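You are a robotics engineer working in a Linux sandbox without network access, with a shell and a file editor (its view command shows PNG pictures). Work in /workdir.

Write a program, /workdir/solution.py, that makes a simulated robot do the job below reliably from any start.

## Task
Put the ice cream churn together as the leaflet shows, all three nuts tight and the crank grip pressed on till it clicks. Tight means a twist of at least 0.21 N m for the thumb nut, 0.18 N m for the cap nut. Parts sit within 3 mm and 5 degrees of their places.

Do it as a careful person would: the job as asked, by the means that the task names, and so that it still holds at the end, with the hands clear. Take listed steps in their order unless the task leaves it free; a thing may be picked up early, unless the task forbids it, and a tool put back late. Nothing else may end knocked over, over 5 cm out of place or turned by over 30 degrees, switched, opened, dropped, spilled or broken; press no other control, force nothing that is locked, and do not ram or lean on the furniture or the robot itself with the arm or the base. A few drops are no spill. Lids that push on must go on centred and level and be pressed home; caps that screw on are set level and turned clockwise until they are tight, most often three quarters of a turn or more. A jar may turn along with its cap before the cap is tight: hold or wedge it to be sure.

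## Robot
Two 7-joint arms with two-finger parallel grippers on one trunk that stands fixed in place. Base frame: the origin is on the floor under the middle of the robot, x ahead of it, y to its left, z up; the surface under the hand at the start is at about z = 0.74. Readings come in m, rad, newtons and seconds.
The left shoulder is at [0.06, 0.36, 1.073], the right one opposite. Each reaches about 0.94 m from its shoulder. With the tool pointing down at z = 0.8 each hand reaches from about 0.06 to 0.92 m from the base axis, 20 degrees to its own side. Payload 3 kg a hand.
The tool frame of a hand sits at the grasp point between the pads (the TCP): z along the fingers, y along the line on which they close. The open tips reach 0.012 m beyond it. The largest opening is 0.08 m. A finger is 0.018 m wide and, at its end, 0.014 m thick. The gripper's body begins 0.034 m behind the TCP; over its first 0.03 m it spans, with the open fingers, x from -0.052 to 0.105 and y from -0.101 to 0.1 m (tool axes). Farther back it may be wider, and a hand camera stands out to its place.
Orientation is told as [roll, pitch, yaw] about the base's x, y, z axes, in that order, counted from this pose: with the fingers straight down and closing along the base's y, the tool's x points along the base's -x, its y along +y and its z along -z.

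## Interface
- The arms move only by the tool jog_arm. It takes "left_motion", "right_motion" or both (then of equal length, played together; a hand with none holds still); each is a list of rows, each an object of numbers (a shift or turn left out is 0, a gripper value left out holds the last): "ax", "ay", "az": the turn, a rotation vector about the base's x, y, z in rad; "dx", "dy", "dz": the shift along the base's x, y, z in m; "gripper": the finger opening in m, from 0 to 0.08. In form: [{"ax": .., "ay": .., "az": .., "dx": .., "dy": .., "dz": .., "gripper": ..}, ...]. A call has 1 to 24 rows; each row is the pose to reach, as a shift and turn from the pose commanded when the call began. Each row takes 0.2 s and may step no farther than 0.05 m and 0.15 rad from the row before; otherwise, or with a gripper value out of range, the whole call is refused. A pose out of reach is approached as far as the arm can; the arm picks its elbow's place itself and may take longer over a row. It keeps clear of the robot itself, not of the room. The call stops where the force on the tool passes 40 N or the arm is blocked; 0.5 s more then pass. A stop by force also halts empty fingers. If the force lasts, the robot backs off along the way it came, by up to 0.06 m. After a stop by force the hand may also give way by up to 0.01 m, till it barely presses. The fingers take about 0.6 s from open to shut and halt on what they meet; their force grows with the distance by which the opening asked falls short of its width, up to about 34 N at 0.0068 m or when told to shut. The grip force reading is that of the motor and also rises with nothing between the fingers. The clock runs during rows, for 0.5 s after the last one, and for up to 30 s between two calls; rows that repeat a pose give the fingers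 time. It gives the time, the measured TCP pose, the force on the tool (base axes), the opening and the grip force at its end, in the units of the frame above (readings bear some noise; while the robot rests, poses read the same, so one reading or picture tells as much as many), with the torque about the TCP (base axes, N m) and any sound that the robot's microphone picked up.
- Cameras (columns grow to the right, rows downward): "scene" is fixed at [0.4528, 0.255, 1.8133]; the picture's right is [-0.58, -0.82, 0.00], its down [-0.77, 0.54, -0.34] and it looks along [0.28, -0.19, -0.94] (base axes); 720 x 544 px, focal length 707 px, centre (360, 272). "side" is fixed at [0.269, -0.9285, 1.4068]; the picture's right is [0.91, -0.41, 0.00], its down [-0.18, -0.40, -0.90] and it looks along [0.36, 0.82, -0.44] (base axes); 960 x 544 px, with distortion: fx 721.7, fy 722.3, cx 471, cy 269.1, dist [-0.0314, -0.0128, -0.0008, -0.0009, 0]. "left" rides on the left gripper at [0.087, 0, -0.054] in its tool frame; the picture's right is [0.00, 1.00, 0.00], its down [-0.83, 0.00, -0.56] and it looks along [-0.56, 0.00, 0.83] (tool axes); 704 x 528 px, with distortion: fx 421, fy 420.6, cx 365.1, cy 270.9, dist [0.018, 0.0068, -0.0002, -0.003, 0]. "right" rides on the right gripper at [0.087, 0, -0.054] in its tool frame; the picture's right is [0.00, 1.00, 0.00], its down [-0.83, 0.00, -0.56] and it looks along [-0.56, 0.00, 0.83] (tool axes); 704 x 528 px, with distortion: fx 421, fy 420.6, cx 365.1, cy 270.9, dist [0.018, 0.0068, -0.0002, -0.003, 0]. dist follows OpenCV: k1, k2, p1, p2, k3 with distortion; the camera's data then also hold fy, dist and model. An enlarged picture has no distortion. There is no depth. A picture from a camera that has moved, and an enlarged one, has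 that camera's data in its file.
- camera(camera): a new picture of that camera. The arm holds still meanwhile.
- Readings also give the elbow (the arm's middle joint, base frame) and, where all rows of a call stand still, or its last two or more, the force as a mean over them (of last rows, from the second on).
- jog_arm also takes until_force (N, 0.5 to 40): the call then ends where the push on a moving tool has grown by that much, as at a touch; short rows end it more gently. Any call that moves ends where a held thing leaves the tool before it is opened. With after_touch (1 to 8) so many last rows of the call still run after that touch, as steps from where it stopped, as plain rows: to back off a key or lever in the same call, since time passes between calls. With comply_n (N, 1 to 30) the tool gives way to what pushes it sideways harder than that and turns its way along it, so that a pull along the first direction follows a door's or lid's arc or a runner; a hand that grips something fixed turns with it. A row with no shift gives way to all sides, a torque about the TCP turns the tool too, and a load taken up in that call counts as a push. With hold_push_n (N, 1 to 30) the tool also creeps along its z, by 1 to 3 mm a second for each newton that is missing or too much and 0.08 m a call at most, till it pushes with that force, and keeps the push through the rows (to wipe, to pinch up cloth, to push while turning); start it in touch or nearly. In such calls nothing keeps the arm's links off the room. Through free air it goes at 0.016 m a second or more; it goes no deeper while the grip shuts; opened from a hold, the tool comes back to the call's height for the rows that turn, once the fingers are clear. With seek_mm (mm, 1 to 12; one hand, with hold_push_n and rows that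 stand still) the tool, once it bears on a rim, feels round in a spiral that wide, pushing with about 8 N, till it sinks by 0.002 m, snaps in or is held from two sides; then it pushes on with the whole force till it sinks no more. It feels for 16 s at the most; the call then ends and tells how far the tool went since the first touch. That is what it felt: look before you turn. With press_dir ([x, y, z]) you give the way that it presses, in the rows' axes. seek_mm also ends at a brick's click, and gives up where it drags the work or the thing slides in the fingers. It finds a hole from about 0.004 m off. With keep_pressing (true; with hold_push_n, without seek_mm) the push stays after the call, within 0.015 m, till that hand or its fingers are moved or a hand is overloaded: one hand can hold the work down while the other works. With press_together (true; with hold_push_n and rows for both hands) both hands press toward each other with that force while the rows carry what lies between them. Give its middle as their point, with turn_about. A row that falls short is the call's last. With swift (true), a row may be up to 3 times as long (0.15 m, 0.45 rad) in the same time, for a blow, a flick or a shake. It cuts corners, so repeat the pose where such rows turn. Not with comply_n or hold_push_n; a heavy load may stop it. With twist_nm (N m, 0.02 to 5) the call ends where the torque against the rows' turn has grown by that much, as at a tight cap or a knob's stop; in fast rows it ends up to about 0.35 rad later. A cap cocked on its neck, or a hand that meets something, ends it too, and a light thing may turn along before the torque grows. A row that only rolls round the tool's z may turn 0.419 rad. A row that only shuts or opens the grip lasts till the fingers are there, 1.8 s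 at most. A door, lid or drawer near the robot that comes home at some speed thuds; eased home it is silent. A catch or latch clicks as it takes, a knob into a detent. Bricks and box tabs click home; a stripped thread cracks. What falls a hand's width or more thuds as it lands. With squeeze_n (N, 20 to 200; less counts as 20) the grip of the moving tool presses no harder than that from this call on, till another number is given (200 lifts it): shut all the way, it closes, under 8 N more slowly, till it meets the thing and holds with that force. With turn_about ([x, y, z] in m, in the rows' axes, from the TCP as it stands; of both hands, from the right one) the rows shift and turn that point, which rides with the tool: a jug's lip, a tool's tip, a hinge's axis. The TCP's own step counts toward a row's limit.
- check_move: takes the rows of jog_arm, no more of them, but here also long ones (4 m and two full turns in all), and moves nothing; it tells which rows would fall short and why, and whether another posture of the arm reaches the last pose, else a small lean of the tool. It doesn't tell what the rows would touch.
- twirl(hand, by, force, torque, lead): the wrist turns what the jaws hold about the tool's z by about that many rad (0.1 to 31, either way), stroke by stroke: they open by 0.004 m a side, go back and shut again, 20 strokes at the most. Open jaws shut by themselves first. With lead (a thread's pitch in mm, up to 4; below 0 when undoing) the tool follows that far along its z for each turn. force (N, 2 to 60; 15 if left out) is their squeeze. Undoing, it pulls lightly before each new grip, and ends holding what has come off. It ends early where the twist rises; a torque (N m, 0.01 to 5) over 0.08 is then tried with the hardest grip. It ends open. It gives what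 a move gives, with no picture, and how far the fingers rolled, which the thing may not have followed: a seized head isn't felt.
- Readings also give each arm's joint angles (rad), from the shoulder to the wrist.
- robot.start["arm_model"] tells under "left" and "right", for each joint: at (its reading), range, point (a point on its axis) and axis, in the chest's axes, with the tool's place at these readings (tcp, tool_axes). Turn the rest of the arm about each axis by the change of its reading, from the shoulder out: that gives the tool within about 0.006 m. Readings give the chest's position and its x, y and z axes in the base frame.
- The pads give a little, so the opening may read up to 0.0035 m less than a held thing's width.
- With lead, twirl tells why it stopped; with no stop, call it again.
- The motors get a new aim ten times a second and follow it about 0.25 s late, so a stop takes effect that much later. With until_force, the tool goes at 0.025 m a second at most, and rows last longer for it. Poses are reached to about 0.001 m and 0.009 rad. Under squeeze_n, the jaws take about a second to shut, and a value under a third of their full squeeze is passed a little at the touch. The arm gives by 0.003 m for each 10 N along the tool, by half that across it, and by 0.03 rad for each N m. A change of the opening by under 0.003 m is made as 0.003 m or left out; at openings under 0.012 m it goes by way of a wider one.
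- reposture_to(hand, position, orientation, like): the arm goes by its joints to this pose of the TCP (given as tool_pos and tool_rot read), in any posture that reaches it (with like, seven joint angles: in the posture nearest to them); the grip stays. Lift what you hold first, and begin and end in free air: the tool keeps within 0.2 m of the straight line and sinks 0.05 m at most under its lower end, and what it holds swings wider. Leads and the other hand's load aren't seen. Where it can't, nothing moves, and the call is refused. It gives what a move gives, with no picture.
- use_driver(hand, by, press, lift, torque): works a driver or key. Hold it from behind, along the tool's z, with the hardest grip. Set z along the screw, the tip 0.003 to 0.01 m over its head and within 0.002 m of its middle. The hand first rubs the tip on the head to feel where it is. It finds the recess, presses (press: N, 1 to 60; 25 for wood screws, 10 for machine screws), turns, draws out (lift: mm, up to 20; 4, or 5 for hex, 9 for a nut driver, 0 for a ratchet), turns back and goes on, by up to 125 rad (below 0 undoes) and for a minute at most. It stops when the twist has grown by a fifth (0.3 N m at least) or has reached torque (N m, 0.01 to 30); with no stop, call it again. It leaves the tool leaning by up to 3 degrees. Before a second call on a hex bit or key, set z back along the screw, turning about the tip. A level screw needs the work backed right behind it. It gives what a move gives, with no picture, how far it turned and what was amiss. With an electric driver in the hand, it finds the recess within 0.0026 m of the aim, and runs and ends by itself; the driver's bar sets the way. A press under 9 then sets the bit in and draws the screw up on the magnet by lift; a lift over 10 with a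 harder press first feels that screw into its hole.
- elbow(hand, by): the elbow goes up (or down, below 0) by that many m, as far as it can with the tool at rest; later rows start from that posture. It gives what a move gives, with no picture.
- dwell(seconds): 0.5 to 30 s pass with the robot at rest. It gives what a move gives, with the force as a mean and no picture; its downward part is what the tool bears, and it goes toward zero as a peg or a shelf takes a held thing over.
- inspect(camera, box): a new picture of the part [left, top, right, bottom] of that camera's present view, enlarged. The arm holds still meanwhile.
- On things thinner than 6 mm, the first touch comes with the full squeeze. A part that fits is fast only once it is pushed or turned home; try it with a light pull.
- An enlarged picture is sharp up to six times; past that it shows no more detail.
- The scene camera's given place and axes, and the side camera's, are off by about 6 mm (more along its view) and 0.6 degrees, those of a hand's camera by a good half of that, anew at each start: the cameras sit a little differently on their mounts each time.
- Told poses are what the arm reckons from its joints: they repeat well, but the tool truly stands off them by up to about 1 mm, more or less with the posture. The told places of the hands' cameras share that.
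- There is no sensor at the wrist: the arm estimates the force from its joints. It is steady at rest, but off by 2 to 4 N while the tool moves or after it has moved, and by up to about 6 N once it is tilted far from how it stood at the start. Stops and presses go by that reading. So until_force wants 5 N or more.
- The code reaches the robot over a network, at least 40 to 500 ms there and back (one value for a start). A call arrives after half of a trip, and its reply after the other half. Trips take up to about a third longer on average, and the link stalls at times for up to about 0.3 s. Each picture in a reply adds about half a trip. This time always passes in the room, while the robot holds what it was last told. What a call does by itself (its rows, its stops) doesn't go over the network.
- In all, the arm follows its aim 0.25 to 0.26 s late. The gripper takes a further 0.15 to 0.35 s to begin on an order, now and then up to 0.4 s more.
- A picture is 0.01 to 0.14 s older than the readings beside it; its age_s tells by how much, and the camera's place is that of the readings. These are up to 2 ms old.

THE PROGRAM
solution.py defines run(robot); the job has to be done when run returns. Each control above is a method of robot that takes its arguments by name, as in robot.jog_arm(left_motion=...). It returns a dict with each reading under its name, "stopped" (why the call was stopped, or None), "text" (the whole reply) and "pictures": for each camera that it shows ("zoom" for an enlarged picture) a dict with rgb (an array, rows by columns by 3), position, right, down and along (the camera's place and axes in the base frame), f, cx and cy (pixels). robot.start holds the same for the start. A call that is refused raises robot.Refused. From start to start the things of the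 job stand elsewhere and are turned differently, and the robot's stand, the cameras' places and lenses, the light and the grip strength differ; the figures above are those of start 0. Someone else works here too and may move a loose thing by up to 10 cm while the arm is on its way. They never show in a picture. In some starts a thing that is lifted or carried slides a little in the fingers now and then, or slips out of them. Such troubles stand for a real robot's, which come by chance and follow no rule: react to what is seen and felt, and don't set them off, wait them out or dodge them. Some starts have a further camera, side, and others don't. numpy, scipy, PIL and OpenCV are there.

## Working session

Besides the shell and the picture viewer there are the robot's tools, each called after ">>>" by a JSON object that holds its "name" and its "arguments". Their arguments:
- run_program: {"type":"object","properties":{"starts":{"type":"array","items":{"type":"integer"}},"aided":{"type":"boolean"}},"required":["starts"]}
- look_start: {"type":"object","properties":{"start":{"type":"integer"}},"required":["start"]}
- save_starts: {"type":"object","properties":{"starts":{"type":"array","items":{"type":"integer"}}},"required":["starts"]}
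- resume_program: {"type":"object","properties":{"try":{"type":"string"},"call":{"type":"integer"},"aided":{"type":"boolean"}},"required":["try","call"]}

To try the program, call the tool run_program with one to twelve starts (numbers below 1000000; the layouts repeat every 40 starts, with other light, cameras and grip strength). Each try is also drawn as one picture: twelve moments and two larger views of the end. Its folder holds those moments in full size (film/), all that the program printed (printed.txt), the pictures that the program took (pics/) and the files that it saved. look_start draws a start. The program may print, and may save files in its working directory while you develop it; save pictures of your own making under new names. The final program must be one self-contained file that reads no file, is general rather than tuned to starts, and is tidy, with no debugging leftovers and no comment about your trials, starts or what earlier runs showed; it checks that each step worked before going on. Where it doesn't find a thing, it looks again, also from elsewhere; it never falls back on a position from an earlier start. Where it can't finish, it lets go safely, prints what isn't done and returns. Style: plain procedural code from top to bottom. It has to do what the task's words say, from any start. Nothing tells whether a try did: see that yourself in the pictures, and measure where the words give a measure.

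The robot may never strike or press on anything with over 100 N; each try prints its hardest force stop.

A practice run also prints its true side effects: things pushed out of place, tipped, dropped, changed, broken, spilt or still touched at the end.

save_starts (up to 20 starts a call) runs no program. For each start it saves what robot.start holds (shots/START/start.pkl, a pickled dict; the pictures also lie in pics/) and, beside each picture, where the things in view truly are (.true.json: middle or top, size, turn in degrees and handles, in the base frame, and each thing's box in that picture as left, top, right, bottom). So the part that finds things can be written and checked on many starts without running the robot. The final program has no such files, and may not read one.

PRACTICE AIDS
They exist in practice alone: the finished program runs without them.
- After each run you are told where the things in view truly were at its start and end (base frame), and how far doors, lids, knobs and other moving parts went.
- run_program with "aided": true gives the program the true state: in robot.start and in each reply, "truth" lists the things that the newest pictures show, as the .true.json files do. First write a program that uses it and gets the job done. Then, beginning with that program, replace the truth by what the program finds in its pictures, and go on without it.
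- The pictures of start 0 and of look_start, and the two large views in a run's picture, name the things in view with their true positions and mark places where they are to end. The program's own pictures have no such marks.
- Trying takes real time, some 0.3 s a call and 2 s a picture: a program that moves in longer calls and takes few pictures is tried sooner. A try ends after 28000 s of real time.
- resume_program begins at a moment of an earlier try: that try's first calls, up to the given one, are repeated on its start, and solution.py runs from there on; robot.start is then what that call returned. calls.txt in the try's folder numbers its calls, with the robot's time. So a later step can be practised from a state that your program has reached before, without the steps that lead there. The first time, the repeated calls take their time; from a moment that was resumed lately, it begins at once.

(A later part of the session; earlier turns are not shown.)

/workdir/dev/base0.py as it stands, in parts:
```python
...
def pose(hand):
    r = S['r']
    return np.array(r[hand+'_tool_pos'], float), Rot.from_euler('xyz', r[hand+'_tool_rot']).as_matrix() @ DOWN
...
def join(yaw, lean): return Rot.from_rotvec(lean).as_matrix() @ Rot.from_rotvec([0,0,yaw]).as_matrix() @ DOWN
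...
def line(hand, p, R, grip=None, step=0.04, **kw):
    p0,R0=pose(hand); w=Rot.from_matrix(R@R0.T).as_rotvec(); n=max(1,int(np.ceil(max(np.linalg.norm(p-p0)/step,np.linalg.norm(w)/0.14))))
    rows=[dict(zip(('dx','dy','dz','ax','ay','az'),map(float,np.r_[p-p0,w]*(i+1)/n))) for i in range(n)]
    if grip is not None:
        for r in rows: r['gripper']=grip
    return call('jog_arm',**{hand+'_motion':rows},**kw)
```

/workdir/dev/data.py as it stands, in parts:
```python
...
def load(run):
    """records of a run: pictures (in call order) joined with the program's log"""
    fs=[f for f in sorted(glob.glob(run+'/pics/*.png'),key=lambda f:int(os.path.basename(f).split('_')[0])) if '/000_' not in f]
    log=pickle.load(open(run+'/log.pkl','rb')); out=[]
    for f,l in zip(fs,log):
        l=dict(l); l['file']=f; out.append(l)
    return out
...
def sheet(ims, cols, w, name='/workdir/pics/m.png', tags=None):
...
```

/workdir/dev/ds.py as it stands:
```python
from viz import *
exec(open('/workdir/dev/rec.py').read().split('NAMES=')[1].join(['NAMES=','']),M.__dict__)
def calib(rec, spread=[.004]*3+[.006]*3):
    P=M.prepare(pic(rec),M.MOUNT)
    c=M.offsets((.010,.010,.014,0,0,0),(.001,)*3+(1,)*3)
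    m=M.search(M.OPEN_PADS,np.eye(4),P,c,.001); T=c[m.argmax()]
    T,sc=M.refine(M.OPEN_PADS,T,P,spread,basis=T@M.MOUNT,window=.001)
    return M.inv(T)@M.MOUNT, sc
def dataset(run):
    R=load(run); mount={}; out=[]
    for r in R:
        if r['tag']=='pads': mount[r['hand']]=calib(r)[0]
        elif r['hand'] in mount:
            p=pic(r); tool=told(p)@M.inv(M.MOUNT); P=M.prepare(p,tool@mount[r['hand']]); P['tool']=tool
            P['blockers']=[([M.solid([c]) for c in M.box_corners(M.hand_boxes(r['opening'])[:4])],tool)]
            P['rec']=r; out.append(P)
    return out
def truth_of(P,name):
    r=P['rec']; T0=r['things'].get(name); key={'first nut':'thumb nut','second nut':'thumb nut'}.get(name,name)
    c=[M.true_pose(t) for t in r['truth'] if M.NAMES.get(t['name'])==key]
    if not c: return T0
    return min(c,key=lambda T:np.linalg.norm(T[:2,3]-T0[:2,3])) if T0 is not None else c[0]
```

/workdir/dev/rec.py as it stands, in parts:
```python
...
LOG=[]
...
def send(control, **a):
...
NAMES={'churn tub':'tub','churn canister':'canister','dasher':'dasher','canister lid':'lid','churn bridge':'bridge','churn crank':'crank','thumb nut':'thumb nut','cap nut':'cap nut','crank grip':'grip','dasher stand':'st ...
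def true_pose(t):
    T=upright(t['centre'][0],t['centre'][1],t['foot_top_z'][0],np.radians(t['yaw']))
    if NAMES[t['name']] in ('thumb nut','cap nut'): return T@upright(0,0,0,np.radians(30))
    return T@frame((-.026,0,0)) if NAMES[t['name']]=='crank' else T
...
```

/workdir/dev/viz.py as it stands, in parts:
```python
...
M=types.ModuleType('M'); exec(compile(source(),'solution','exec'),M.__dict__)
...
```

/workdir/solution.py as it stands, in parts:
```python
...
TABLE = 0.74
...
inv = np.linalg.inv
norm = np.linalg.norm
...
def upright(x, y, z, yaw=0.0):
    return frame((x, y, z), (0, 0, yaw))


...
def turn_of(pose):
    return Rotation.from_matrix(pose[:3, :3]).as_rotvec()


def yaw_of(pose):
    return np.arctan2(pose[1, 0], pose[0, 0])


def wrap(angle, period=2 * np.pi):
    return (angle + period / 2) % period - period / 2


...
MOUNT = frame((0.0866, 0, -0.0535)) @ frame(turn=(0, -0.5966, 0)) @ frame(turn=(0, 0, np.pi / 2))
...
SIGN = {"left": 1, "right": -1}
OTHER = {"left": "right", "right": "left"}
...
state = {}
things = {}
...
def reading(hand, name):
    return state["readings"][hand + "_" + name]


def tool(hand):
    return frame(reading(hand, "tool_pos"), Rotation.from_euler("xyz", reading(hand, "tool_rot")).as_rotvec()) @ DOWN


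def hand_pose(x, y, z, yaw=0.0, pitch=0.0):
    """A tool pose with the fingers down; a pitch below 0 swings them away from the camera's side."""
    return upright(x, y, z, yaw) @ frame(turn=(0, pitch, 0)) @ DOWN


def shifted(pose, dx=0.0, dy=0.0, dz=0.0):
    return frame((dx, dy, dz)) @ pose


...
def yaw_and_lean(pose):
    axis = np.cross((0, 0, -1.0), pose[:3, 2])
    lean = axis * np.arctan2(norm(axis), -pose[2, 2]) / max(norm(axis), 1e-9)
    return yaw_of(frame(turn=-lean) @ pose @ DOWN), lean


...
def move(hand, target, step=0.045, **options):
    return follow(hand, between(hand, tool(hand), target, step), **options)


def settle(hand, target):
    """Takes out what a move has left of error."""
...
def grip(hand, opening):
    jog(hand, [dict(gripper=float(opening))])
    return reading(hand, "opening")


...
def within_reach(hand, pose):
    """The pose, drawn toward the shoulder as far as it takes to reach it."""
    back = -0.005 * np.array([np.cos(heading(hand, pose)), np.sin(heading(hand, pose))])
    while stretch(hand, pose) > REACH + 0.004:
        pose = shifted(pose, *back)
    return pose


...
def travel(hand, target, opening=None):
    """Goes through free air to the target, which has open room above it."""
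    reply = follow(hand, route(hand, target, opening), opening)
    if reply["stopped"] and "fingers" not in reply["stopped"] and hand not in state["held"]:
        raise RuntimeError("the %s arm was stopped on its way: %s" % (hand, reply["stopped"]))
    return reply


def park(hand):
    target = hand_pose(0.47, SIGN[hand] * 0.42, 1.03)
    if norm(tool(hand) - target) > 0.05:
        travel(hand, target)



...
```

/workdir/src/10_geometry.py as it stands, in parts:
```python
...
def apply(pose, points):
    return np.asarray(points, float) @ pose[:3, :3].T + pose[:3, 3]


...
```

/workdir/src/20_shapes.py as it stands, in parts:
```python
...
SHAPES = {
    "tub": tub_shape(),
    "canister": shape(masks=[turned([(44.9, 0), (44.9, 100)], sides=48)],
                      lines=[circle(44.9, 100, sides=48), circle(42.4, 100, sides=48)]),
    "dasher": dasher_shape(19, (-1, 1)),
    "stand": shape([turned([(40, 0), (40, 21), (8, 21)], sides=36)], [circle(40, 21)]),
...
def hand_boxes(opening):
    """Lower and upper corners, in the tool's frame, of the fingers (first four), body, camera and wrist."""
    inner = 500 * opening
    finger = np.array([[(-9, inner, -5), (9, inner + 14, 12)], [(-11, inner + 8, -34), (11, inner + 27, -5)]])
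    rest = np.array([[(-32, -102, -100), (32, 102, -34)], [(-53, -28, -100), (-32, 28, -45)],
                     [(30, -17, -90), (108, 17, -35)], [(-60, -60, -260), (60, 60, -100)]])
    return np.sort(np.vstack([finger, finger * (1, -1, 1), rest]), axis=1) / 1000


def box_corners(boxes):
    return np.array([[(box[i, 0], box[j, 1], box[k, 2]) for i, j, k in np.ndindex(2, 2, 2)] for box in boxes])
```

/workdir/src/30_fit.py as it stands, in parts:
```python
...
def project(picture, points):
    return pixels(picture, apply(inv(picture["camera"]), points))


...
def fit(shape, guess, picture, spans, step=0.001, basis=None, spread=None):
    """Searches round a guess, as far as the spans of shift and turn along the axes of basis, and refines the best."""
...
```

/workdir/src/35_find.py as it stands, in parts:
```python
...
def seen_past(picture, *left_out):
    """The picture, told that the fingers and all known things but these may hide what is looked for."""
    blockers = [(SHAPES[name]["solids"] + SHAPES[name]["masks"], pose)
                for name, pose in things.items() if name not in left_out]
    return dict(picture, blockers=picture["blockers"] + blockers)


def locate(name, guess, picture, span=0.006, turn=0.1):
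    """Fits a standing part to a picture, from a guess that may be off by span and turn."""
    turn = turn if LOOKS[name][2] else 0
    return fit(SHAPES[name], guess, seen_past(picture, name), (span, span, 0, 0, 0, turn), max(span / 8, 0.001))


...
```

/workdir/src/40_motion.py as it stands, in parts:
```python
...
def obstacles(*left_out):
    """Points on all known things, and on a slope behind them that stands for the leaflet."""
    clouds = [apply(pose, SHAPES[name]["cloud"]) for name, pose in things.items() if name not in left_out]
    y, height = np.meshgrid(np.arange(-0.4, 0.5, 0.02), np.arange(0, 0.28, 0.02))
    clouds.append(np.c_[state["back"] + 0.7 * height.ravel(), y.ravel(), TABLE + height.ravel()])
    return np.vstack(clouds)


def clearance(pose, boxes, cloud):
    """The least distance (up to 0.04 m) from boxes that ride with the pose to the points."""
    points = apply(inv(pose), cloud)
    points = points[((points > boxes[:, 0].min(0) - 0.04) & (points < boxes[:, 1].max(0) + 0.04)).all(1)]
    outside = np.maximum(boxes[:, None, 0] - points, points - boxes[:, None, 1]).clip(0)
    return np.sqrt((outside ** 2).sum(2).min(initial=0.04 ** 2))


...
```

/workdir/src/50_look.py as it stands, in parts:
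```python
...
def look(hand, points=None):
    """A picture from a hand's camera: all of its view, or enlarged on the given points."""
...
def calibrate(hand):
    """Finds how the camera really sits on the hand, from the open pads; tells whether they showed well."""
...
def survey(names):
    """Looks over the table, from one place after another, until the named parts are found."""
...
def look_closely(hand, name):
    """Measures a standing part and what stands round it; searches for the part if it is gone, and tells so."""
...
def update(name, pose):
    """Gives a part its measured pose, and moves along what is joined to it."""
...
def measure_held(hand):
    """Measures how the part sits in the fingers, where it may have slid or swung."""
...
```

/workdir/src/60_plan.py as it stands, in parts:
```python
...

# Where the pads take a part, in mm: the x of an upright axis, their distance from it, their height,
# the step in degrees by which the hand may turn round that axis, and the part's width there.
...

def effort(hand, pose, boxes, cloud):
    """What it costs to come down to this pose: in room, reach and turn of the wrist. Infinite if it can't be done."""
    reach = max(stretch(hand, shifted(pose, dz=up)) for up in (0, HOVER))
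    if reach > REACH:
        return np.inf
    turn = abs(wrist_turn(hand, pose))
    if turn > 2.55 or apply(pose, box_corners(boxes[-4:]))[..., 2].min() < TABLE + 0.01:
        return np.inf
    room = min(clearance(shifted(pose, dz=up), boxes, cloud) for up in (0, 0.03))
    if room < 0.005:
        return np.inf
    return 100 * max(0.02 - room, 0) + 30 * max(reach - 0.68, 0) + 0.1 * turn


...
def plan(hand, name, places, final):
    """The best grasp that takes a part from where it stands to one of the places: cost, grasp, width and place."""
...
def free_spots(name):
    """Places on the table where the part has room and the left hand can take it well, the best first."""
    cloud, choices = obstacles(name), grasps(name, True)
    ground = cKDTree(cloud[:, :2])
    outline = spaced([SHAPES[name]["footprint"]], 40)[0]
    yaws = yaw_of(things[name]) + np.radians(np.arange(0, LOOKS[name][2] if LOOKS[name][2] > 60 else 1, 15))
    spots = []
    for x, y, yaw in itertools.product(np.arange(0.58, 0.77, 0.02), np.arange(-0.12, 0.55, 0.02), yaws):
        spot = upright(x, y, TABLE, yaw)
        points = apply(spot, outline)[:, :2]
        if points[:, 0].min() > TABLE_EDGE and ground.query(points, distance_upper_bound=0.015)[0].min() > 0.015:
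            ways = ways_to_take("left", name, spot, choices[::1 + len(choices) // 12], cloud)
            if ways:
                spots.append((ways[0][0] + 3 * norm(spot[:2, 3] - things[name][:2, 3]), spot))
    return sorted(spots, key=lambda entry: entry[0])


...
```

View /workdir/pics/m.png

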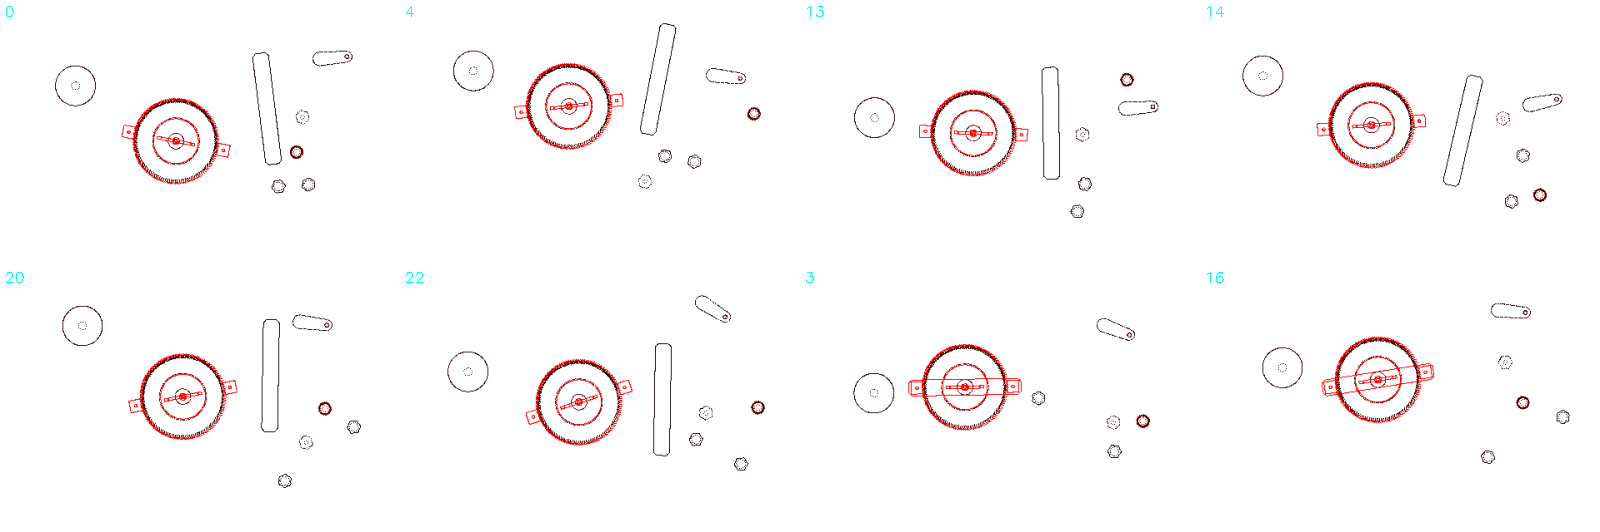

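```bash
cd /workdir; cat > src/70_handle.py <<'E'
# ---------------------------------------------------------------- taking and putting down

def lower(hand, target, step=0.004, force=9):
    """Feels its way down toward the target; gives how far above it the tool came to rest."""
    while True:
        height = tool(hand)[2, 3]
        stopped = move(hand, target, step, until_force=force)["stopped"]
        if not stopped or tool(hand)[2, 3] > height - 0.001:
            return tool(hand)[2, 3] - target[2, 3]


def rise(hand, height=HOVER):
    move(hand, within_reach(hand, shifted(tool(hand), dz=height)), 0.012)


def holds(hand):
    """Whether the fingers still have the part that they took; forgets it if not."""
    if hand in state["held"] and reading(hand, "opening") < max(state["width"] - 0.006, 0.002):
        note("LOST", state["held"][hand][0], reading(hand, "opening"))  #D
        del things[state["held"].pop(hand)[0]]
    return hand in state["held"]


def pick(hand, name, places, final):
    """Looks closely at a part and closes the fingers on it; gives the place that suits the grasp, or None."""
    seen = False
    for _ in range(6):
        choice = plan(hand, name, places, final)
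        if choice is None:
            return None
        _, grasp, width, place = choice
        target = things[name] @ grasp
        away = inv(tool(hand)) @ shifted(target, dz=HOVER)
        if seen and norm(away[:3, 3]) < 0.008 and norm(turn_of(away)) < 0.2:
            break
        park(OTHER[hand])
        travel(hand, shifted(target, dz=HOVER), width + SPARE_OPENING)
        seen = look_closely(hand, name)
    else:
        raise RuntimeError("the %s could not be made out from close by" % name)
    move(hand, shifted(target, dz=HOVER))
    if lower(hand, target) > 0.003:
        raise RuntimeError("the fingers met something on their way to the " + name)
    settle(hand, target)
    state["width"] = grip(hand, 0)
    note("pick", name, state["width"], target @ inv(grasp), hand=hand, cost=choice[0], lean=norm(yaw_and_lean(target)[1]), x=grasp[0, 3])  #D
    if not max(width - 0.005, 0.002) < state["width"] < width + 0.004:
        grip(hand, width + SPARE_OPENING)
        raise RuntimeError("the fingers did not close on the " + name)
    state["held"][hand] = name, inv(grasp)
    return place


def release(hand):
    name, in_hand = state["held"].pop(hand)
    things[name] = tool(hand) @ in_hand
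    grip(hand, state["width"] + SPARE_OPENING)


def carry(hand, pose):
    """Takes what the hand holds through free air to this pose."""
    name, in_hand = state["held"][hand]
    travel(hand, pose @ inv(in_hand))
    if not holds(hand):
        raise RuntimeError("the %s slipped out of the fingers" % name)


def put_down(hand, place):
    name = state["held"][hand][0]
    carry(hand, shifted(place, dz=0.02))
    measure_held(hand)
    target = place @ inv(state["held"][hand][1])
    move(hand, shifted(target, dz=0.01))
    lower(hand, shifted(target, dz=-0.006), 0.0015, 6)
    release(hand)
    things[name] = upright(*things[name][:2, 3], TABLE, yaw_of(things[name]))
    rise(hand)


E
cat >> dev/rec.py <<'E'
def _f(v):
    if isinstance(v,np.ndarray) and v.shape==(4,4): return '[%.1f %.1f %.1f y%.1f t%.1f]'%(*v[:3,3]*1000,np.degrees(yaw_of(v)),np.degrees(np.arccos(min(1,abs(v[2,2])))))
    if isinstance(v,np.ndarray): return '('+' '.join('%.1f'%(x*1000) for x in v)+')'
    if isinstance(v,(float,np.floating)): return '%.4f'%v if abs(v)<.1 else '%.2f'%v
    return str(v)
def note(*a,**k):
    tr=''
    T=[v for v in a if isinstance(v,np.ndarray) and v.shape==(4,4)]
    if T and LOG and LOG[-1]['truth']:
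        key={'first nut':'thumb nut','second nut':'thumb nut'}.get(a[1],a[1])
        c=[true_pose(t) for t in LOG[-1]['truth'] if NAMES.get(t['name'])==key]
        if c:
            c=min(c,key=lambda P:norm(P[:3,3]-T[0][:3,3])); per=np.radians(LOOKS[a[1]][2]) if a[1] in LOOKS else 0
            tr=' ERR'+_f(T[0][:3,3]-c[:3,3])+(' %.1f'%np.degrees(wrap(yaw_of(T[0])-yaw_of(c),per)) if per else '')
    if LOG: LOG[-1].setdefault('notes',[]).append((a,k))
    print('%d t%.0f'%(state.get('calls',0),state['readings']['time']),*map(_f,a),*['%s=%s'%(n,_f(v)) for n,v in k.items()],tr,flush=True)
def dump():
    _pk.dump(LOG,open('log.pkl','wb')); print(' '*1500)
E
cat > dev/mk <<'E'
#!/bin/bash
# dev/mk [extra.py]: builds solution.py with the logging; dev/mk final: without
cd /workdir
if [ "$1" = final ]; then cat src/*.py | grep -v '#D$' > solution.py
else cat src/*.py dev/rec.py $1 > solution.py; fi
python3 -c "compile(open('/workdir/solution.py').read(),'s','exec')" && wc -l solution.py
E
chmod +x dev/mk
cat > /tmp/e1.py <<'E'
def run(robot):
    state.update(robot=robot,readings=robot.start,held={},seated=[],back=.9,mount={h:MOUNT for h in SIGN})
    try:
        survey(list(LOOKS))
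        if state['mount']['right'] is MOUNT:
            park('left'); travel('right',hand_pose(.6,-.14,1.06),.08); calibrate('right')
        for x in (-45,-60,-75,-90,-102):
            HOLDS['bridge']=[(x,0,14,180,32)]
            P=things['bridge']
            for hand in ('left','right'):
                if pick(hand,'bridge',[P],False) is not None: break
            else: print('no grasp',x); continue
            T=tool(hand); rise(hand,.03)
            for k in range(2):
                t=[t for t in send('camera',camera=hand)['truth'] if t['name']=='churn bridge']; print('  truth',x,[(a['centre'],a['tilt']) for a in t])
                r=send('dwell',seconds=4)
            measure_held(hand)
            lower(hand,T); release(hand); things['bridge']=P; rise(hand)
    finally: dump()
E
dev/mk /tmp/e1.py
```

```text
1004 solution.py
```

>>> {"name": "run_program", "arguments": {"starts": [12,5], "aided": true}}

```text
start 12: the program ran to its end; ended at 157 s after 92 calls; force stops 0; side effects: none; picture: runs/019_start12/film.png
truly, at the start (base frame, m): churn tub middle [0.735, 0.16, 0.821], turned -87.0 degrees; churn canister middle [0.624, 0.347, 0.79], turned -103.0 degrees; dasher middle [0.776, 0.338, 0.82], turned -102.0 degrees; canister lid middle [0.754, 0.47, 0.753], turned -69.0 degrees; churn bridge middle [0.678, -0.051, 0.746], turned -1.0 degrees; churn crank middle [0.799, -0.174, 0.758], turned -93.0 degrees; thumb nut middle [0.607, -0.108, 0.747], turned -92.0 degrees; thumb nut middle [0.636, -0.196, 0.747], turned -74.0 degrees; cap nut middle [0.711, -0.116, 0.75], turned -96.0 degrees; crank grip middle [0.699, -0.185, 0.763], turned -114.0 degrees; dasher stand middle [0.776, 0.338, 0.751], turned -102.0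 degrees
truly, at the end (base frame, m): churn tub middle [0.735, 0.16, 0.821], turned -87.0 degrees; churn canister middle [0.624, 0.347, 0.79], turned -103.0 degrees; dasher middle [0.776, 0.338, 0.82], turned -102.0 degrees; canister lid middle [0.754, 0.47, 0.753], turned -69.0 degrees; churn bridge middle [0.68, -0.05, 0.746], turned -1.0 degrees; churn crank middle [0.799, -0.174, 0.758], turned -93.0 degrees; thumb nut middle [0.607, -0.108, 0.747], turned -92.0 degrees; thumb nut middle [0.636, -0.196, 0.747], turned -74.0 degrees; cap nut middle [0.711, -0.116, 0.75], turned -96.0 degrees; crank grip middle [0.699, -0.185, 0.763], turned -114.0 degrees; dasher stand middle [0.776, 0.338, 0.751], turned -102.0 degrees; jar lid middle [0.676, -0.705, 0.76], turned -90.0 degrees
nd=left cost=3.79 lean=0.30 x=-0.0900  ERR(1.2 0.5 -0.3) 0.2
  truth -90 [([0.677, -0.049, 0.765], 7)]
  truth -90 [([0.677, -0.049, 0.763], 9)]
72 t126 held bridge 0.35 [675.9 -48.1 755.0 y-0.6 t7.7] off=(0.6 0.0 2.4) turn=(-0.8 127.8 -1.1)  ERR(-1.1 0.9 15.0) 0.4
77 t132 close bridge 0.78 [680.2 -49.1 739.6 y-0.7 t0.0] off=(6.2 -1.7 -0.3)  ERR(1.2 0.9 -0.4) 0.3
78 t132   near first nut 0.62 [606.8 -106.6 740.0 y-2.2 t0.0] off=(0.2 -0.2 0.0)  ERR(-0.2 1.4 -0.0) -0.2
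78 t132   near second nut 0.57 [636.9 -194.0 740.0 y19.0 t0.0] off=(0.5 -0.0 0.0)  ERR(0.9 2.0 -0.0) 3.0
78 t132   near grip 0.62 [698.7 -182.9 739.9 y0.0 t0.0] off=(0.4 -0.3 0.0)  ERR(-0.3 2.1 -0.1)
83 t141 pick bridge 0.0319 [680.2 -49.1 739.6 y-0.7 t0.0] hand=left cost=2.75 lean=0.30 x=-0.10  ERR(1.2 0.9 -0.4) 0.3
  truth -102 [([0.678, -0.049, 0.767], 5)]
  truth -102 [([0.677, -0.049, 0.762], 8)]
89 t152 held bridge 0.88 [681.8 -48.4 753.9 y-0.5 t8.5] off=(-5.1 -0.0 2.2) turn=(-0.7 144.8 -3.0)  ERR(4.8 0.6 13.9) 0.5

start 5: the program ran to its end; ended at 22 s after 7 calls; force stops 0; side effects: none; picture: runs/019_start5/film.png
truly, at the start (base frame, m): churn tub middle [0.787, 0.154, 0.821], turned -88.0 degrees; churn canister middle [0.617, 0.241, 0.79], turned -94.0 degrees; dasher middle [0.792, 0.333, 0.82], turned -105.0 degrees; canister lid middle [0.658, 0.441, 0.753], turned -58.0 degrees; churn bridge middle [0.698, -0.029, 0.746], turned -2.0 degrees; churn crank middle [0.855, -0.113, 0.758], turned -102.0 degrees; thumb nut middle [0.672, -0.099, 0.747], turned -73.0 degrees; thumb nut middle [0.598, -0.128, 0.747], turned -106.0 degrees; cap nut middle [0.756, -0.147, 0.75], turned -97.0 degrees; crank grip middle [0.766, -0.211, 0.763], turned -69.0 degrees; dasher stand middle [0.792, 0.333, 0.751], turned -105.0 degrees
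truly, at the end (base frame, m): churn tub middle [0.787, 0.154, 0.821], turned -88.0 degrees; churn canister middle [0.617, 0.241, 0.79], turned -94.0 degrees; dasher middle [0.792, 0.333, 0.82], turned -105.0 degrees; canister lid middle [0.658, 0.441, 0.753], turned -58.0 degrees; churn bridge middle [0.698, -0.029, 0.746], turned -2.0 degrees; churn crank middle [0.855, -0.113, 0.758], turned -102.0 degrees; thumb nut middle [0.672, -0.099, 0.747], turned -73.0 degrees; thumb nut middle [0.598, -0.128, 0.747], turned -106.0 degrees; cap nut middle [0.756, -0.147, 0.75], turned -97.0 degrees; crank grip middle [0.766, -0.211, 0.763], turned -69.0 degrees; dasher stand middle [0.792, 0.333, 0.751], turned -105.0 degrees
3 t5 calibrate left 0.72 
4 t5 find tub 0.66 [790.0 153.2 740.2 y91.3 t0.0]  ERR(3.0 -0.8 0.2) -0.7
4 t5 find bridge 0.89 [698.3 -28.9 739.9 y178.3 t0.0]  ERR(0.3 0.1 -0.1) 0.3
4 t5 find canister 0.91 [618.0 240.5 740.0 y0.0 t0.0]  ERR(1.0 -0.5 -0.0)
4 t5 find lid 0.72 [660.7 440.6 739.9 y-0.0 t0.0]  ERR(2.7 -0.4 -0.1)
4 t5 find dasher 0.57 [794.3 332.5 744.0 y74.3 t0.0]  ERR(2.3 -0.5 -0.0) -0.7
4 t5 find crank 0.72 [859.3 -88.2 740.0 y-102.1 t0.0]  ERR(-1.1 -0.6 -0.0) -0.1
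4 t5 find first nut 0.80 [598.6 -127.5 740.0 y-16.6 t0.0]  ERR(0.6 0.5 0.0) -0.6
4 t5 find second nut 0.76 [672.7 -99.2 740.0 y17.7 t0.0]  ERR(0.7 -0.2 0.0) 0.7
4 t5 find cap nut 0.73 [755.9 -146.8 740.0 y54.5 t0.0]  ERR(-0.1 0.2 -0.0) 1.5
4 t5 find grip 0.77 [765.8 -211.6 740.0 y0.0 t0.0]  ERR(-0.2 -0.6 -0.0)
7 t21 calibrate right 0.71 
no grasp -45
no grasp -60
no grasp -75
no grasp -90
no grasp -102
```

```bash
cd /workdir; dev/pr 019_start12 200 | grep -v near
```

```text
/workdir/runs/019_start12
3 t5 calibrate left 0.70 
4 t5 find tub 0.73 [735.0 161.6 740.1 y93.2 t0.0]  ERR(-0.0 1.6 0.1) 0.2
4 t5 find bridge 0.82 [674.0 -47.4 739.9 y-0.8 t0.0]  ERR(-4.0 3.6 -0.1) 0.2
4 t5 find canister 0.90 [622.0 347.7 740.1 y0.0 t0.0]  ERR(-2.0 0.7 0.1)
4 t5 find lid 0.70 [751.9 471.6 739.9 y0.0 t0.0]  ERR(-2.1 1.6 -0.1)
4 t5 find dasher 0.61 [774.0 339.5 744.0 y77.8 t0.0]  ERR(-2.0 1.5 -0.0) -0.2
4 t5 find crank 0.70 [795.5 -142.5 739.9 y-93.4 t0.0]  ERR(-4.9 5.5 -0.1) -0.4
4 t5 find first nut 0.77 [604.8 -104.5 740.0 y-1.4 t0.0]  ERR(-2.2 3.5 -0.0) 0.6
4 t5 find second nut 0.70 [633.7 -191.7 740.0 y18.0 t0.0]  ERR(-2.3 4.3 -0.0) 2.0
4 t5 find cap nut 0.72 [707.3 -111.9 740.0 y54.7 t0.0]  ERR(-3.7 4.1 -0.0) 0.7
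4 t5 find grip 0.76 [697.3 -180.5 740.0 y0.0 t0.0]  ERR(-1.7 4.5 -0.0)
7 t21 calibrate right 0.74 
10 t28 close bridge 0.87 [678.4 -50.0 739.7 y-0.9 t0.0] off=(4.4 -2.7 -0.2)  ERR(0.4 1.0 -0.3) 0.1
15 t36 pick bridge 0.0319 [678.4 -50.0 739.7 y-0.9 t0.0] hand=left cost=2.89 lean=0.15 x=-0.0450  ERR(0.4 1.0 -0.3) 0.1
  truth -45 [([0.677, -0.051, 0.776], 0)]
  truth -45 [([0.677, -0.051, 0.776], 0)]
21 t47 held bridge 0.86 [678.2 -50.4 768.3 y-1.1 t0.7] off=(-0.9 -0.1 1.0) turn=(0.6 10.6 -0.2)  ERR(1.2 0.6 -0.7) -0.1
26 t53 close bridge 0.85 [678.6 -50.0 739.6 y-1.0 t0.0] off=(4.6 -2.6 -0.3)  ERR(0.6 1.0 -0.4) -0.0
30 t60 pick bridge 0.0319 [678.6 -50.0 739.6 y-1.0 t0.0] hand=left cost=3.65 lean=0.15 x=-0.0600  ERR(0.6 1.0 -0.4) -0.0
  truth -60 [([0.678, -0.05, 0.776], 0)]
  truth -60 [([0.678, -0.05, 0.775], 0)]
36 t71 held bridge 0.84 [679.2 -49.6 767.4 y-1.2 t0.8] off=(-1.0 -0.1 0.7) turn=(0.2 14.5 1.7)  ERR(1.2 0.4 -1.6) -0.2
41 t78 close bridge 0.85 [678.6 -49.7 739.6 y-1.1 t0.0] off=(4.6 -2.4 -0.3)  ERR(0.6 1.3 -0.4) -0.1
48 t87 pick bridge 0.0319 [678.6 -49.7 739.6 y-1.1 t0.0] hand=left cost=4.16 lean=0.15 x=-0.0750  ERR(0.6 1.3 -0.4) -0.1
  truth -75 [([0.678, -0.05, 0.775], 0)]
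  truth -75 [([0.678, -0.05, 0.775], 0)]
54 t98 held bridge 0.85 [679.3 -49.9 768.1 y-1.3 t0.3] off=(-1.0 -0.1 1.0) turn=(0.8 10.1 -2.0)  ERR(1.3 0.1 -0.9) -0.3
59 t105 close bridge 0.78 [679.2 -49.5 739.7 y-0.8 t0.0] off=(5.2 -2.1 -0.3)  ERR(1.2 0.5 -0.3) 0.2
66 t114 pick bridge 0.0319 [679.2 -49.5 739.7 y-0.8 t0.0] hand=left cost=3.79 lean=0.30 x=-0.0900  ERR(1.2 0.5 -0.3) 0.2
  truth -90 [([0.677, -0.049, 0.765], 7)]
  truth -90 [([0.677, -0.049, 0.763], 9)]
72 t126 held bridge 0.35 [675.9 -48.1 755.0 y-0.6 t7.7] off=(0.6 0.0 2.4) turn=(-0.8 127.8 -1.1)  ERR(-1.1 0.9 15.0) 0.4
77 t132 close bridge 0.78 [680.2 -49.1 739.6 y-0.7 t0.0] off=(6.2 -1.7 -0.3)  ERR(1.2 0.9 -0.4) 0.3
83 t141 pick bridge 0.0319 [680.2 -49.1 739.6 y-0.7 t0.0] hand=left cost=2.75 lean=0.30 x=-0.10  ERR(1.2 0.9 -0.4) 0.3
  truth -102 [([0.678, -0.049, 0.767], 5)]
  truth -102 [([0.677, -0.049, 0.762], 8)]
89 t152 held bridge 0.88 [681.8 -48.4 753.9 y-0.5 t8.5] off=(-5.1 -0.0 2.2) turn=(-0.7 144.8 -3.0)  ERR(4.8 0.6 13.9) 0.5
```

```bash
cd /workdir; python3 - <<'E'
p='src/20_shapes.py'; s=open(p).read()
s=s.replace('''    rest = np.array([[(-32, -102, -100), (32, 102, -34)], [(-53, -28, -100), (-32, 28, -45)],
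                     [(30, -17, -90), (108, 17, -35)], [(-60, -60, -260), (60, 60, -100)]])
''','''    rest = np.array([[(-23, -102, -100), (23, 102, -34)], [(-30, -65, -100), (30, 65, -50)],
                     [(-53, -28, -100), (-30, 28, -45)], [(23, -17, -90), (108, 17, -35)],
                     [(-48, -48, -160), (90, 48, -100)], [(-60, -60, -260), (90, 60, -160)]])
''')
open(p,'w').write(s)
p='src/60_plan.py'; s=open(p).read()
s=s.replace("box_corners(boxes[-4:])","box_corners(hand_boxes(0)[4:])")
open(p,'w').write(s)
E
cat > /tmp/e2.py <<'E'
def run(robot):
    state.update(robot=robot,readings=robot.start,held={},seated=[],back=.9,mount={h:MOUNT for h in SIGN})
    try:
        move('right',hand_pose(.5,-.3,1.1)); calibrate('right')
        move('left',hand_pose(.56,.12,1.0,0))
        send('reposture_to',hand='right',position=[.52,-.22,1.06],orientation=[0,-1.0,1.5])
        out=[]
        for yaw in (0,-1.57,-3.1):
            move('left',hand_pose(.56,.12,1.0,yaw))
            P=look('right'); out.append((P['rgb'].astype(np.uint8),P['camera'],P['f'],P['centre'],tool('left')))
        _pk.dump(out,open('hand.pkl','wb'))
    finally: dump()
E
dev/mk /tmp/e2.py
```

```text
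998 solution.py
```

>>> {"name": "run_program", "arguments": {"starts": [12], "aided": true}}

```text
start 12: the program ran to its end; ended at 14 s after 10 calls; force stops 0; side effects: none; picture: runs/020_start12/film.png
truly, at the start (base frame, m): churn tub middle [0.735, 0.16, 0.821], turned -87.0 degrees; churn canister middle [0.624, 0.347, 0.79], turned -103.0 degrees; dasher middle [0.776, 0.338, 0.82], turned -102.0 degrees; canister lid middle [0.754, 0.47, 0.753], turned -69.0 degrees; churn bridge middle [0.678, -0.051, 0.746], turned -1.0 degrees; churn crank middle [0.799, -0.174, 0.758], turned -93.0 degrees; thumb nut middle [0.607, -0.108, 0.747], turned -92.0 degrees; thumb nut middle [0.636, -0.196, 0.747], turned -74.0 degrees; cap nut middle [0.711, -0.116, 0.75], turned -96.0 degrees; crank grip middle [0.699, -0.185, 0.763], turned -114.0 degrees; dasher stand middle [0.776, 0.338, 0.751], turned -102.0 degrees
truly, at the end (base frame, m): churn tub middle [0.735, 0.16, 0.821], turned -87.0 degrees; churn canister middle [0.624, 0.347, 0.79], turned -103.0 degrees; dasher middle [0.776, 0.338, 0.82], turned -102.0 degrees; canister lid middle [0.754, 0.47, 0.753], turned -69.0 degrees; churn bridge middle [0.678, -0.051, 0.746], turned -1.0 degrees; churn crank middle [0.799, -0.174, 0.758], turned -93.0 degrees; thumb nut middle [0.607, -0.108, 0.747], turned -92.0 degrees; thumb nut middle [0.636, -0.196, 0.747], turned -74.0 degrees; cap nut middle [0.711, -0.116, 0.75], turned -96.0 degrees; crank grip middle [0.699, -0.185, 0.763], turned -114.0 degrees; dasher stand middle [0.776, 0.338, 0.751], turned -102.0 degrees
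2 t1 calibrate right 0.75
```

```bash
cd /workdir; cat > /tmp/t2.py <<'E'
import sys; sys.path.insert(0,'/workdir/dev')
from ds import *
ims=[]
for rgb,cam,f,c,T in pickle.load(open('runs/020_start12/hand.pkl','rb')):
    P=dict(camera=cam,f=f,centre=c); im=rgb.copy()
    for C in M.box_corners(M.hand_boxes(.08)):
        uv=M.project(P,M.apply(T,C))
        for i in range(8):
            for b in (1,2,4):
                if not i&b: cv2.line(im,tuple(uv[i].astype(int).tolist()),tuple(uv[i|b].astype(int).tolist()),(0,255,0),1)
    ims.append(im)
sheet(ims,3,600)
E
python3 /tmp/t2.py
```

```text
(no output)
```

View /workdir/pics/m.png

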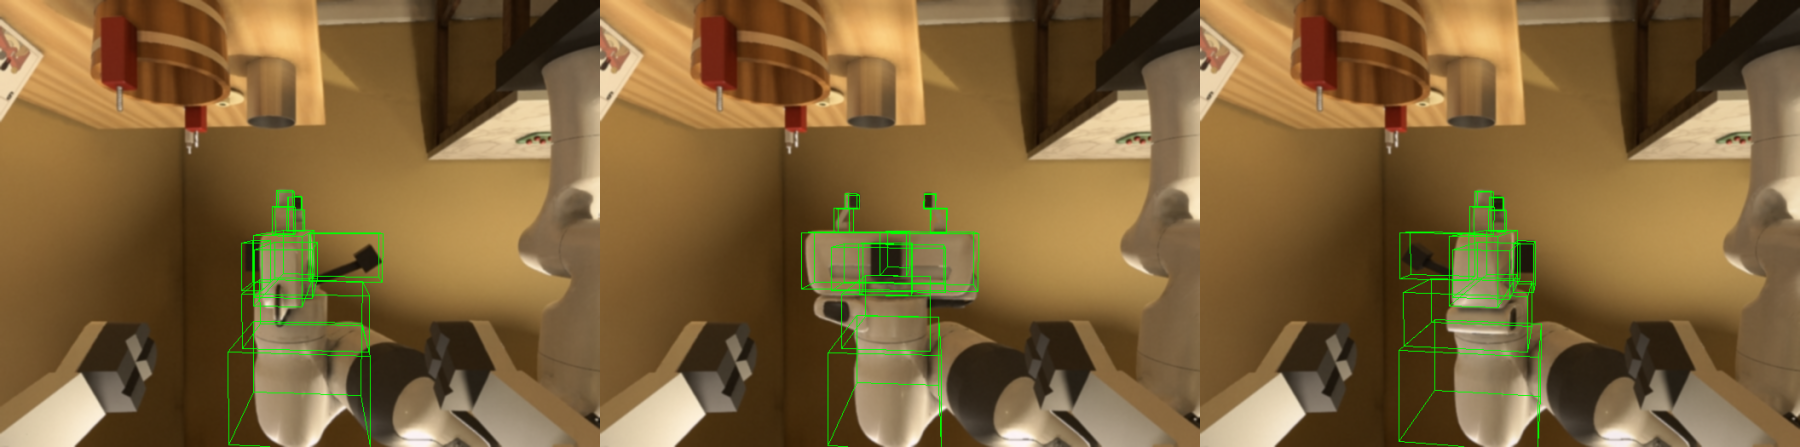

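```bash
cd /workdir; python3 - <<'E'
p='src/20_shapes.py'; s=open(p).read()
s=s.replace("[(-48, -48, -160), (90, 48, -100)], [(-60, -60, -260), (90, 60, -160)]])","[(-37, -100, -155), (37, 100, -100)], [(-48, -48, -260), (48, 48, -100)]])")
open(p,'w').write(s)
p='src/35_find.py'; s=open(p).read()
s=s.replace('''    return fit(SHAPES[name], guess, seen_past(picture, name), (span, span, 0, 0, 0, turn), max(span / 8, 0.001))
''','''    spans = np.array([span, span, 0, 0, 0, turn])
    return fit(SHAPES[name], guess, seen_past(picture, name), spans, max(span / 8, 0.001), spread=spans / 2)
''')
open(p,'w').write(s)
p='src/60_plan.py'; s=open(p).read()
a=s.index('# Where the pads take'); b=s.index('def effort')
s=s[:a]+'''# Where the pads take a part, in mm: the x of an upright axis, their distance from it, their height, the step
# in degrees by which the hand may turn round that axis, and the part's width there. Last comes how far the
# hand may lean if it is to put the part on the churn; below 0, the hold serves only to move it on the table.
NUT_HOLDS = [(0, 0, 16, 60, 26, 0), (0, 0, 16, 15, 28, -1)]
HOLDS = {
    "tub": [(0, radius, 88, 15, 11, -1) for radius in (-80.5, 80.5)],
    "canister": [(0, radius, 92, 15, 5, 0.3) for radius in (-43.65, 43.65)],
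    "dasher": [(0, 0, 125, 15, 14, 0.45)],
    "lid": [(0, 0, 30, 15, 31, 0.3)],
    "bridge": [(x, 0, 14, 180, 32, 0.45) for x in range(-60, 61, 10)],
    "first nut": NUT_HOLDS,
    "second nut": NUT_HOLDS,
    "crank": [(0, 0, 14, 360, 27, 0), (54.7, 0, 27, 15, 8, -1)],
    "cap nut": [(0, 0, 18, 60, 26, 0), (0, 0, 18, 15, 28, -1)],
    "grip": [(0, 0, 37, 15, 25, 0)],
}
SPARE_OPENING = 0.016
HOVER = 0.055
TABLE_EDGE = 0.56


def grasps(name, final):
    """The ways to hold a part: a cost, the tool's pose in the part's frame and the width."""
    found = []
    for x, radius, z, step, width, most_lean in HOLDS[name]:
        for pitch, yaw in itertools.product(np.arange(-6, 7) * 0.15, np.radians(np.arange(0, 360, step))):
            if not final or abs(pitch) < most_lean + 0.01:
                height = max(z, 2 + 12 * np.cos(pitch) + 9 * np.sin(abs(pitch)))
                pose = upright(x / 1000, 0, 0, yaw) @ hand_pose(0, radius / 1000, height / 1000, 0, pitch)
                if clearance(pose, hand_boxes(0)[4:], SHAPES[name]["cloud"]) > 0.003:
                    found.append((2 * abs(pitch) + 0.02 * abs(x) + 0.5 * (most_lean < 0), pose, width / 1000))
    return found


'''+s[b:]
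s=s.replace("choices[::1 + len(choices) // 12]","choices")
s=s.replace('''    cloud, choices = obstacles(name), grasps(name, True)
''','''    cloud, choices = obstacles(name), sorted(grasps(name, True), key=lambda choice: choice[0])[:10]
''')
open(p,'w').write(s)
E
seq 0 23 | OMP_NUM_THREADS=1 xargs -P 2 -n 12 python3 dev/test_plan.py 2>&1 | sort -n | cut -d'|' -f1,5-8
```

```text
0 16s tub 0.5 | bridge FAIL NONE | first  0.7 | second 0.6 | crank R3.0(l0.45 x54)>620,-59 0.3 
1 14s tub 0.5 | bridge 0.7(l0.00 x-20) | first  0.0 | second R-0.3>640,-120 0.1 | crank R2.6(l0.45 x54)>660,-99 0.3 
2 14s tub 0.5 | bridge 1.5(l0.00 x-60) | first  0.0 | second R-0.3>660,-99 -0.2 | crank R2.4(l0.15 x54)>680,-59 0.3 
3 14s tub 0.5 | bridge 2.2(l0.15 x-60) | first  FAIL NONE | second 0.1 | crank R2.6(l0.45 x54)>680,-19 0.3 
4 19s tub 0.5 | bridge FAIL NONE | first  1.1 | second 0.7 | crank R2.7(l0.15 x54)>700,-39 0.3 
5 13s tub 0.5 | bridge 0.6 | first  0.3 | second 0.6 | crank R2.8(l0.45 x54)>700,-39 0.4 
6 14s tub 0.5 | bridge 3.0(l0.15 x-50) | first  0.2 | second R0.1>620,-99 0.0 | crank R1.8(l0.00 x54)>640,-39 0.3 
7 10s tub 0.5 | bridge 0.6(l0.00 x-40) | first  -0.3 | second 0.3 | crank R4.0(l0.60 x54)>660,-39 0.4 
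8 12s tub 0.5 | bridge 0.4(l0.00 x-30) | first  0.6 | second 0.6 | crank R3.3(l0.45 x54)>640,-39 0.3 
9 16s tub 0.5 | bridge FAIL NONE | first  -0.3 | second R0.3>640,-120 0.7 | crank R2.5(l0.30 x54)>640,-39 0.2 
10 14s tub 0.5 | bridge 1.6(l0.00 x-60) | first  -0.3 | second R0.2>640,-120 0.2 | crank R3.9(l0.60 x54)>680,-59 0.4 
11 14s tub 0.5 | bridge 1.0(l0.00 x-60) | first  0.1 | second R0.6(l0.15)>620,-120 0.6 | crank R2.1(l0.15 x54)>660,-39 0.3 
12 14s tub 0.5 | bridge -0.0(l0.00 x-10) | first  -0.3 | second R0.4(l0.15)>620,-99 0.1 | crank R1.7(l0.00 x54)>620,-120 0.3 
13 17s tub 0.5 | bridge FAIL NONE | first  0.1 | second 0.0 | crank R1.3(l0.00 x54)>640,-120 0.3 
14 21s tub 0.5 | bridge FAIL NONE | first  0.6 | second R0.3>660,-99 0.0 | crank R0.4>660,-99 0.5 
15 12s tub 0.5 | bridge 4.0(l0.30 x-60) | first  0.0 | second 0.5 | crank R1.1>700,-39 0.5 
16 14s tub 0.5 | bridge 1.0(l0.00 x-40) | first  0.1 | second R0.1>640,-120 0.3 | crank R4.1(l0.75 x54)>680,-59 0.3 
17 14s tub 0.5 | bridge 1.9(l0.15 x-50) | first  0.0 | second R0.1>620,-120 0.0 | crank R1.3>700,-39 0.5 
18 12s tub 0.5 | bridge 1.3(l0.00 x-60) | first  -0.1 | second 0.1 | crank R2.7(l0.45 x54)>660,-99 0.3 
19 9s tub 0.5 | bridge 0.9(l0.00 x-40) | first  0.2 | second 2.2 | crank R2.9(l0.45 x54)>640,0 0.3 
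20 20s tub 0.5 | bridge FAIL NONE | first  -0.3 | second R0.3>640,-59 0.2 | crank R3.1(l0.45 x54)>600,-59 0.3 
21 12s tub 0.5 | bridge 1.4(l0.00 x-50) | first  0.1 | second 0.9 | crank R2.4(l0.30 x54)>680,-39 0.3 
22 17s tub 0.5 | bridge FAIL NONE | first  0.1 | second 0.4 | crank R3.7(l0.60 x54)>660,-99 0.4 
23 12s tub 0.5 | bridge 0.4 | first  0.1 | second 1.3 | crank R2.3(l0.30 x54)>700,-39 0.3 
```

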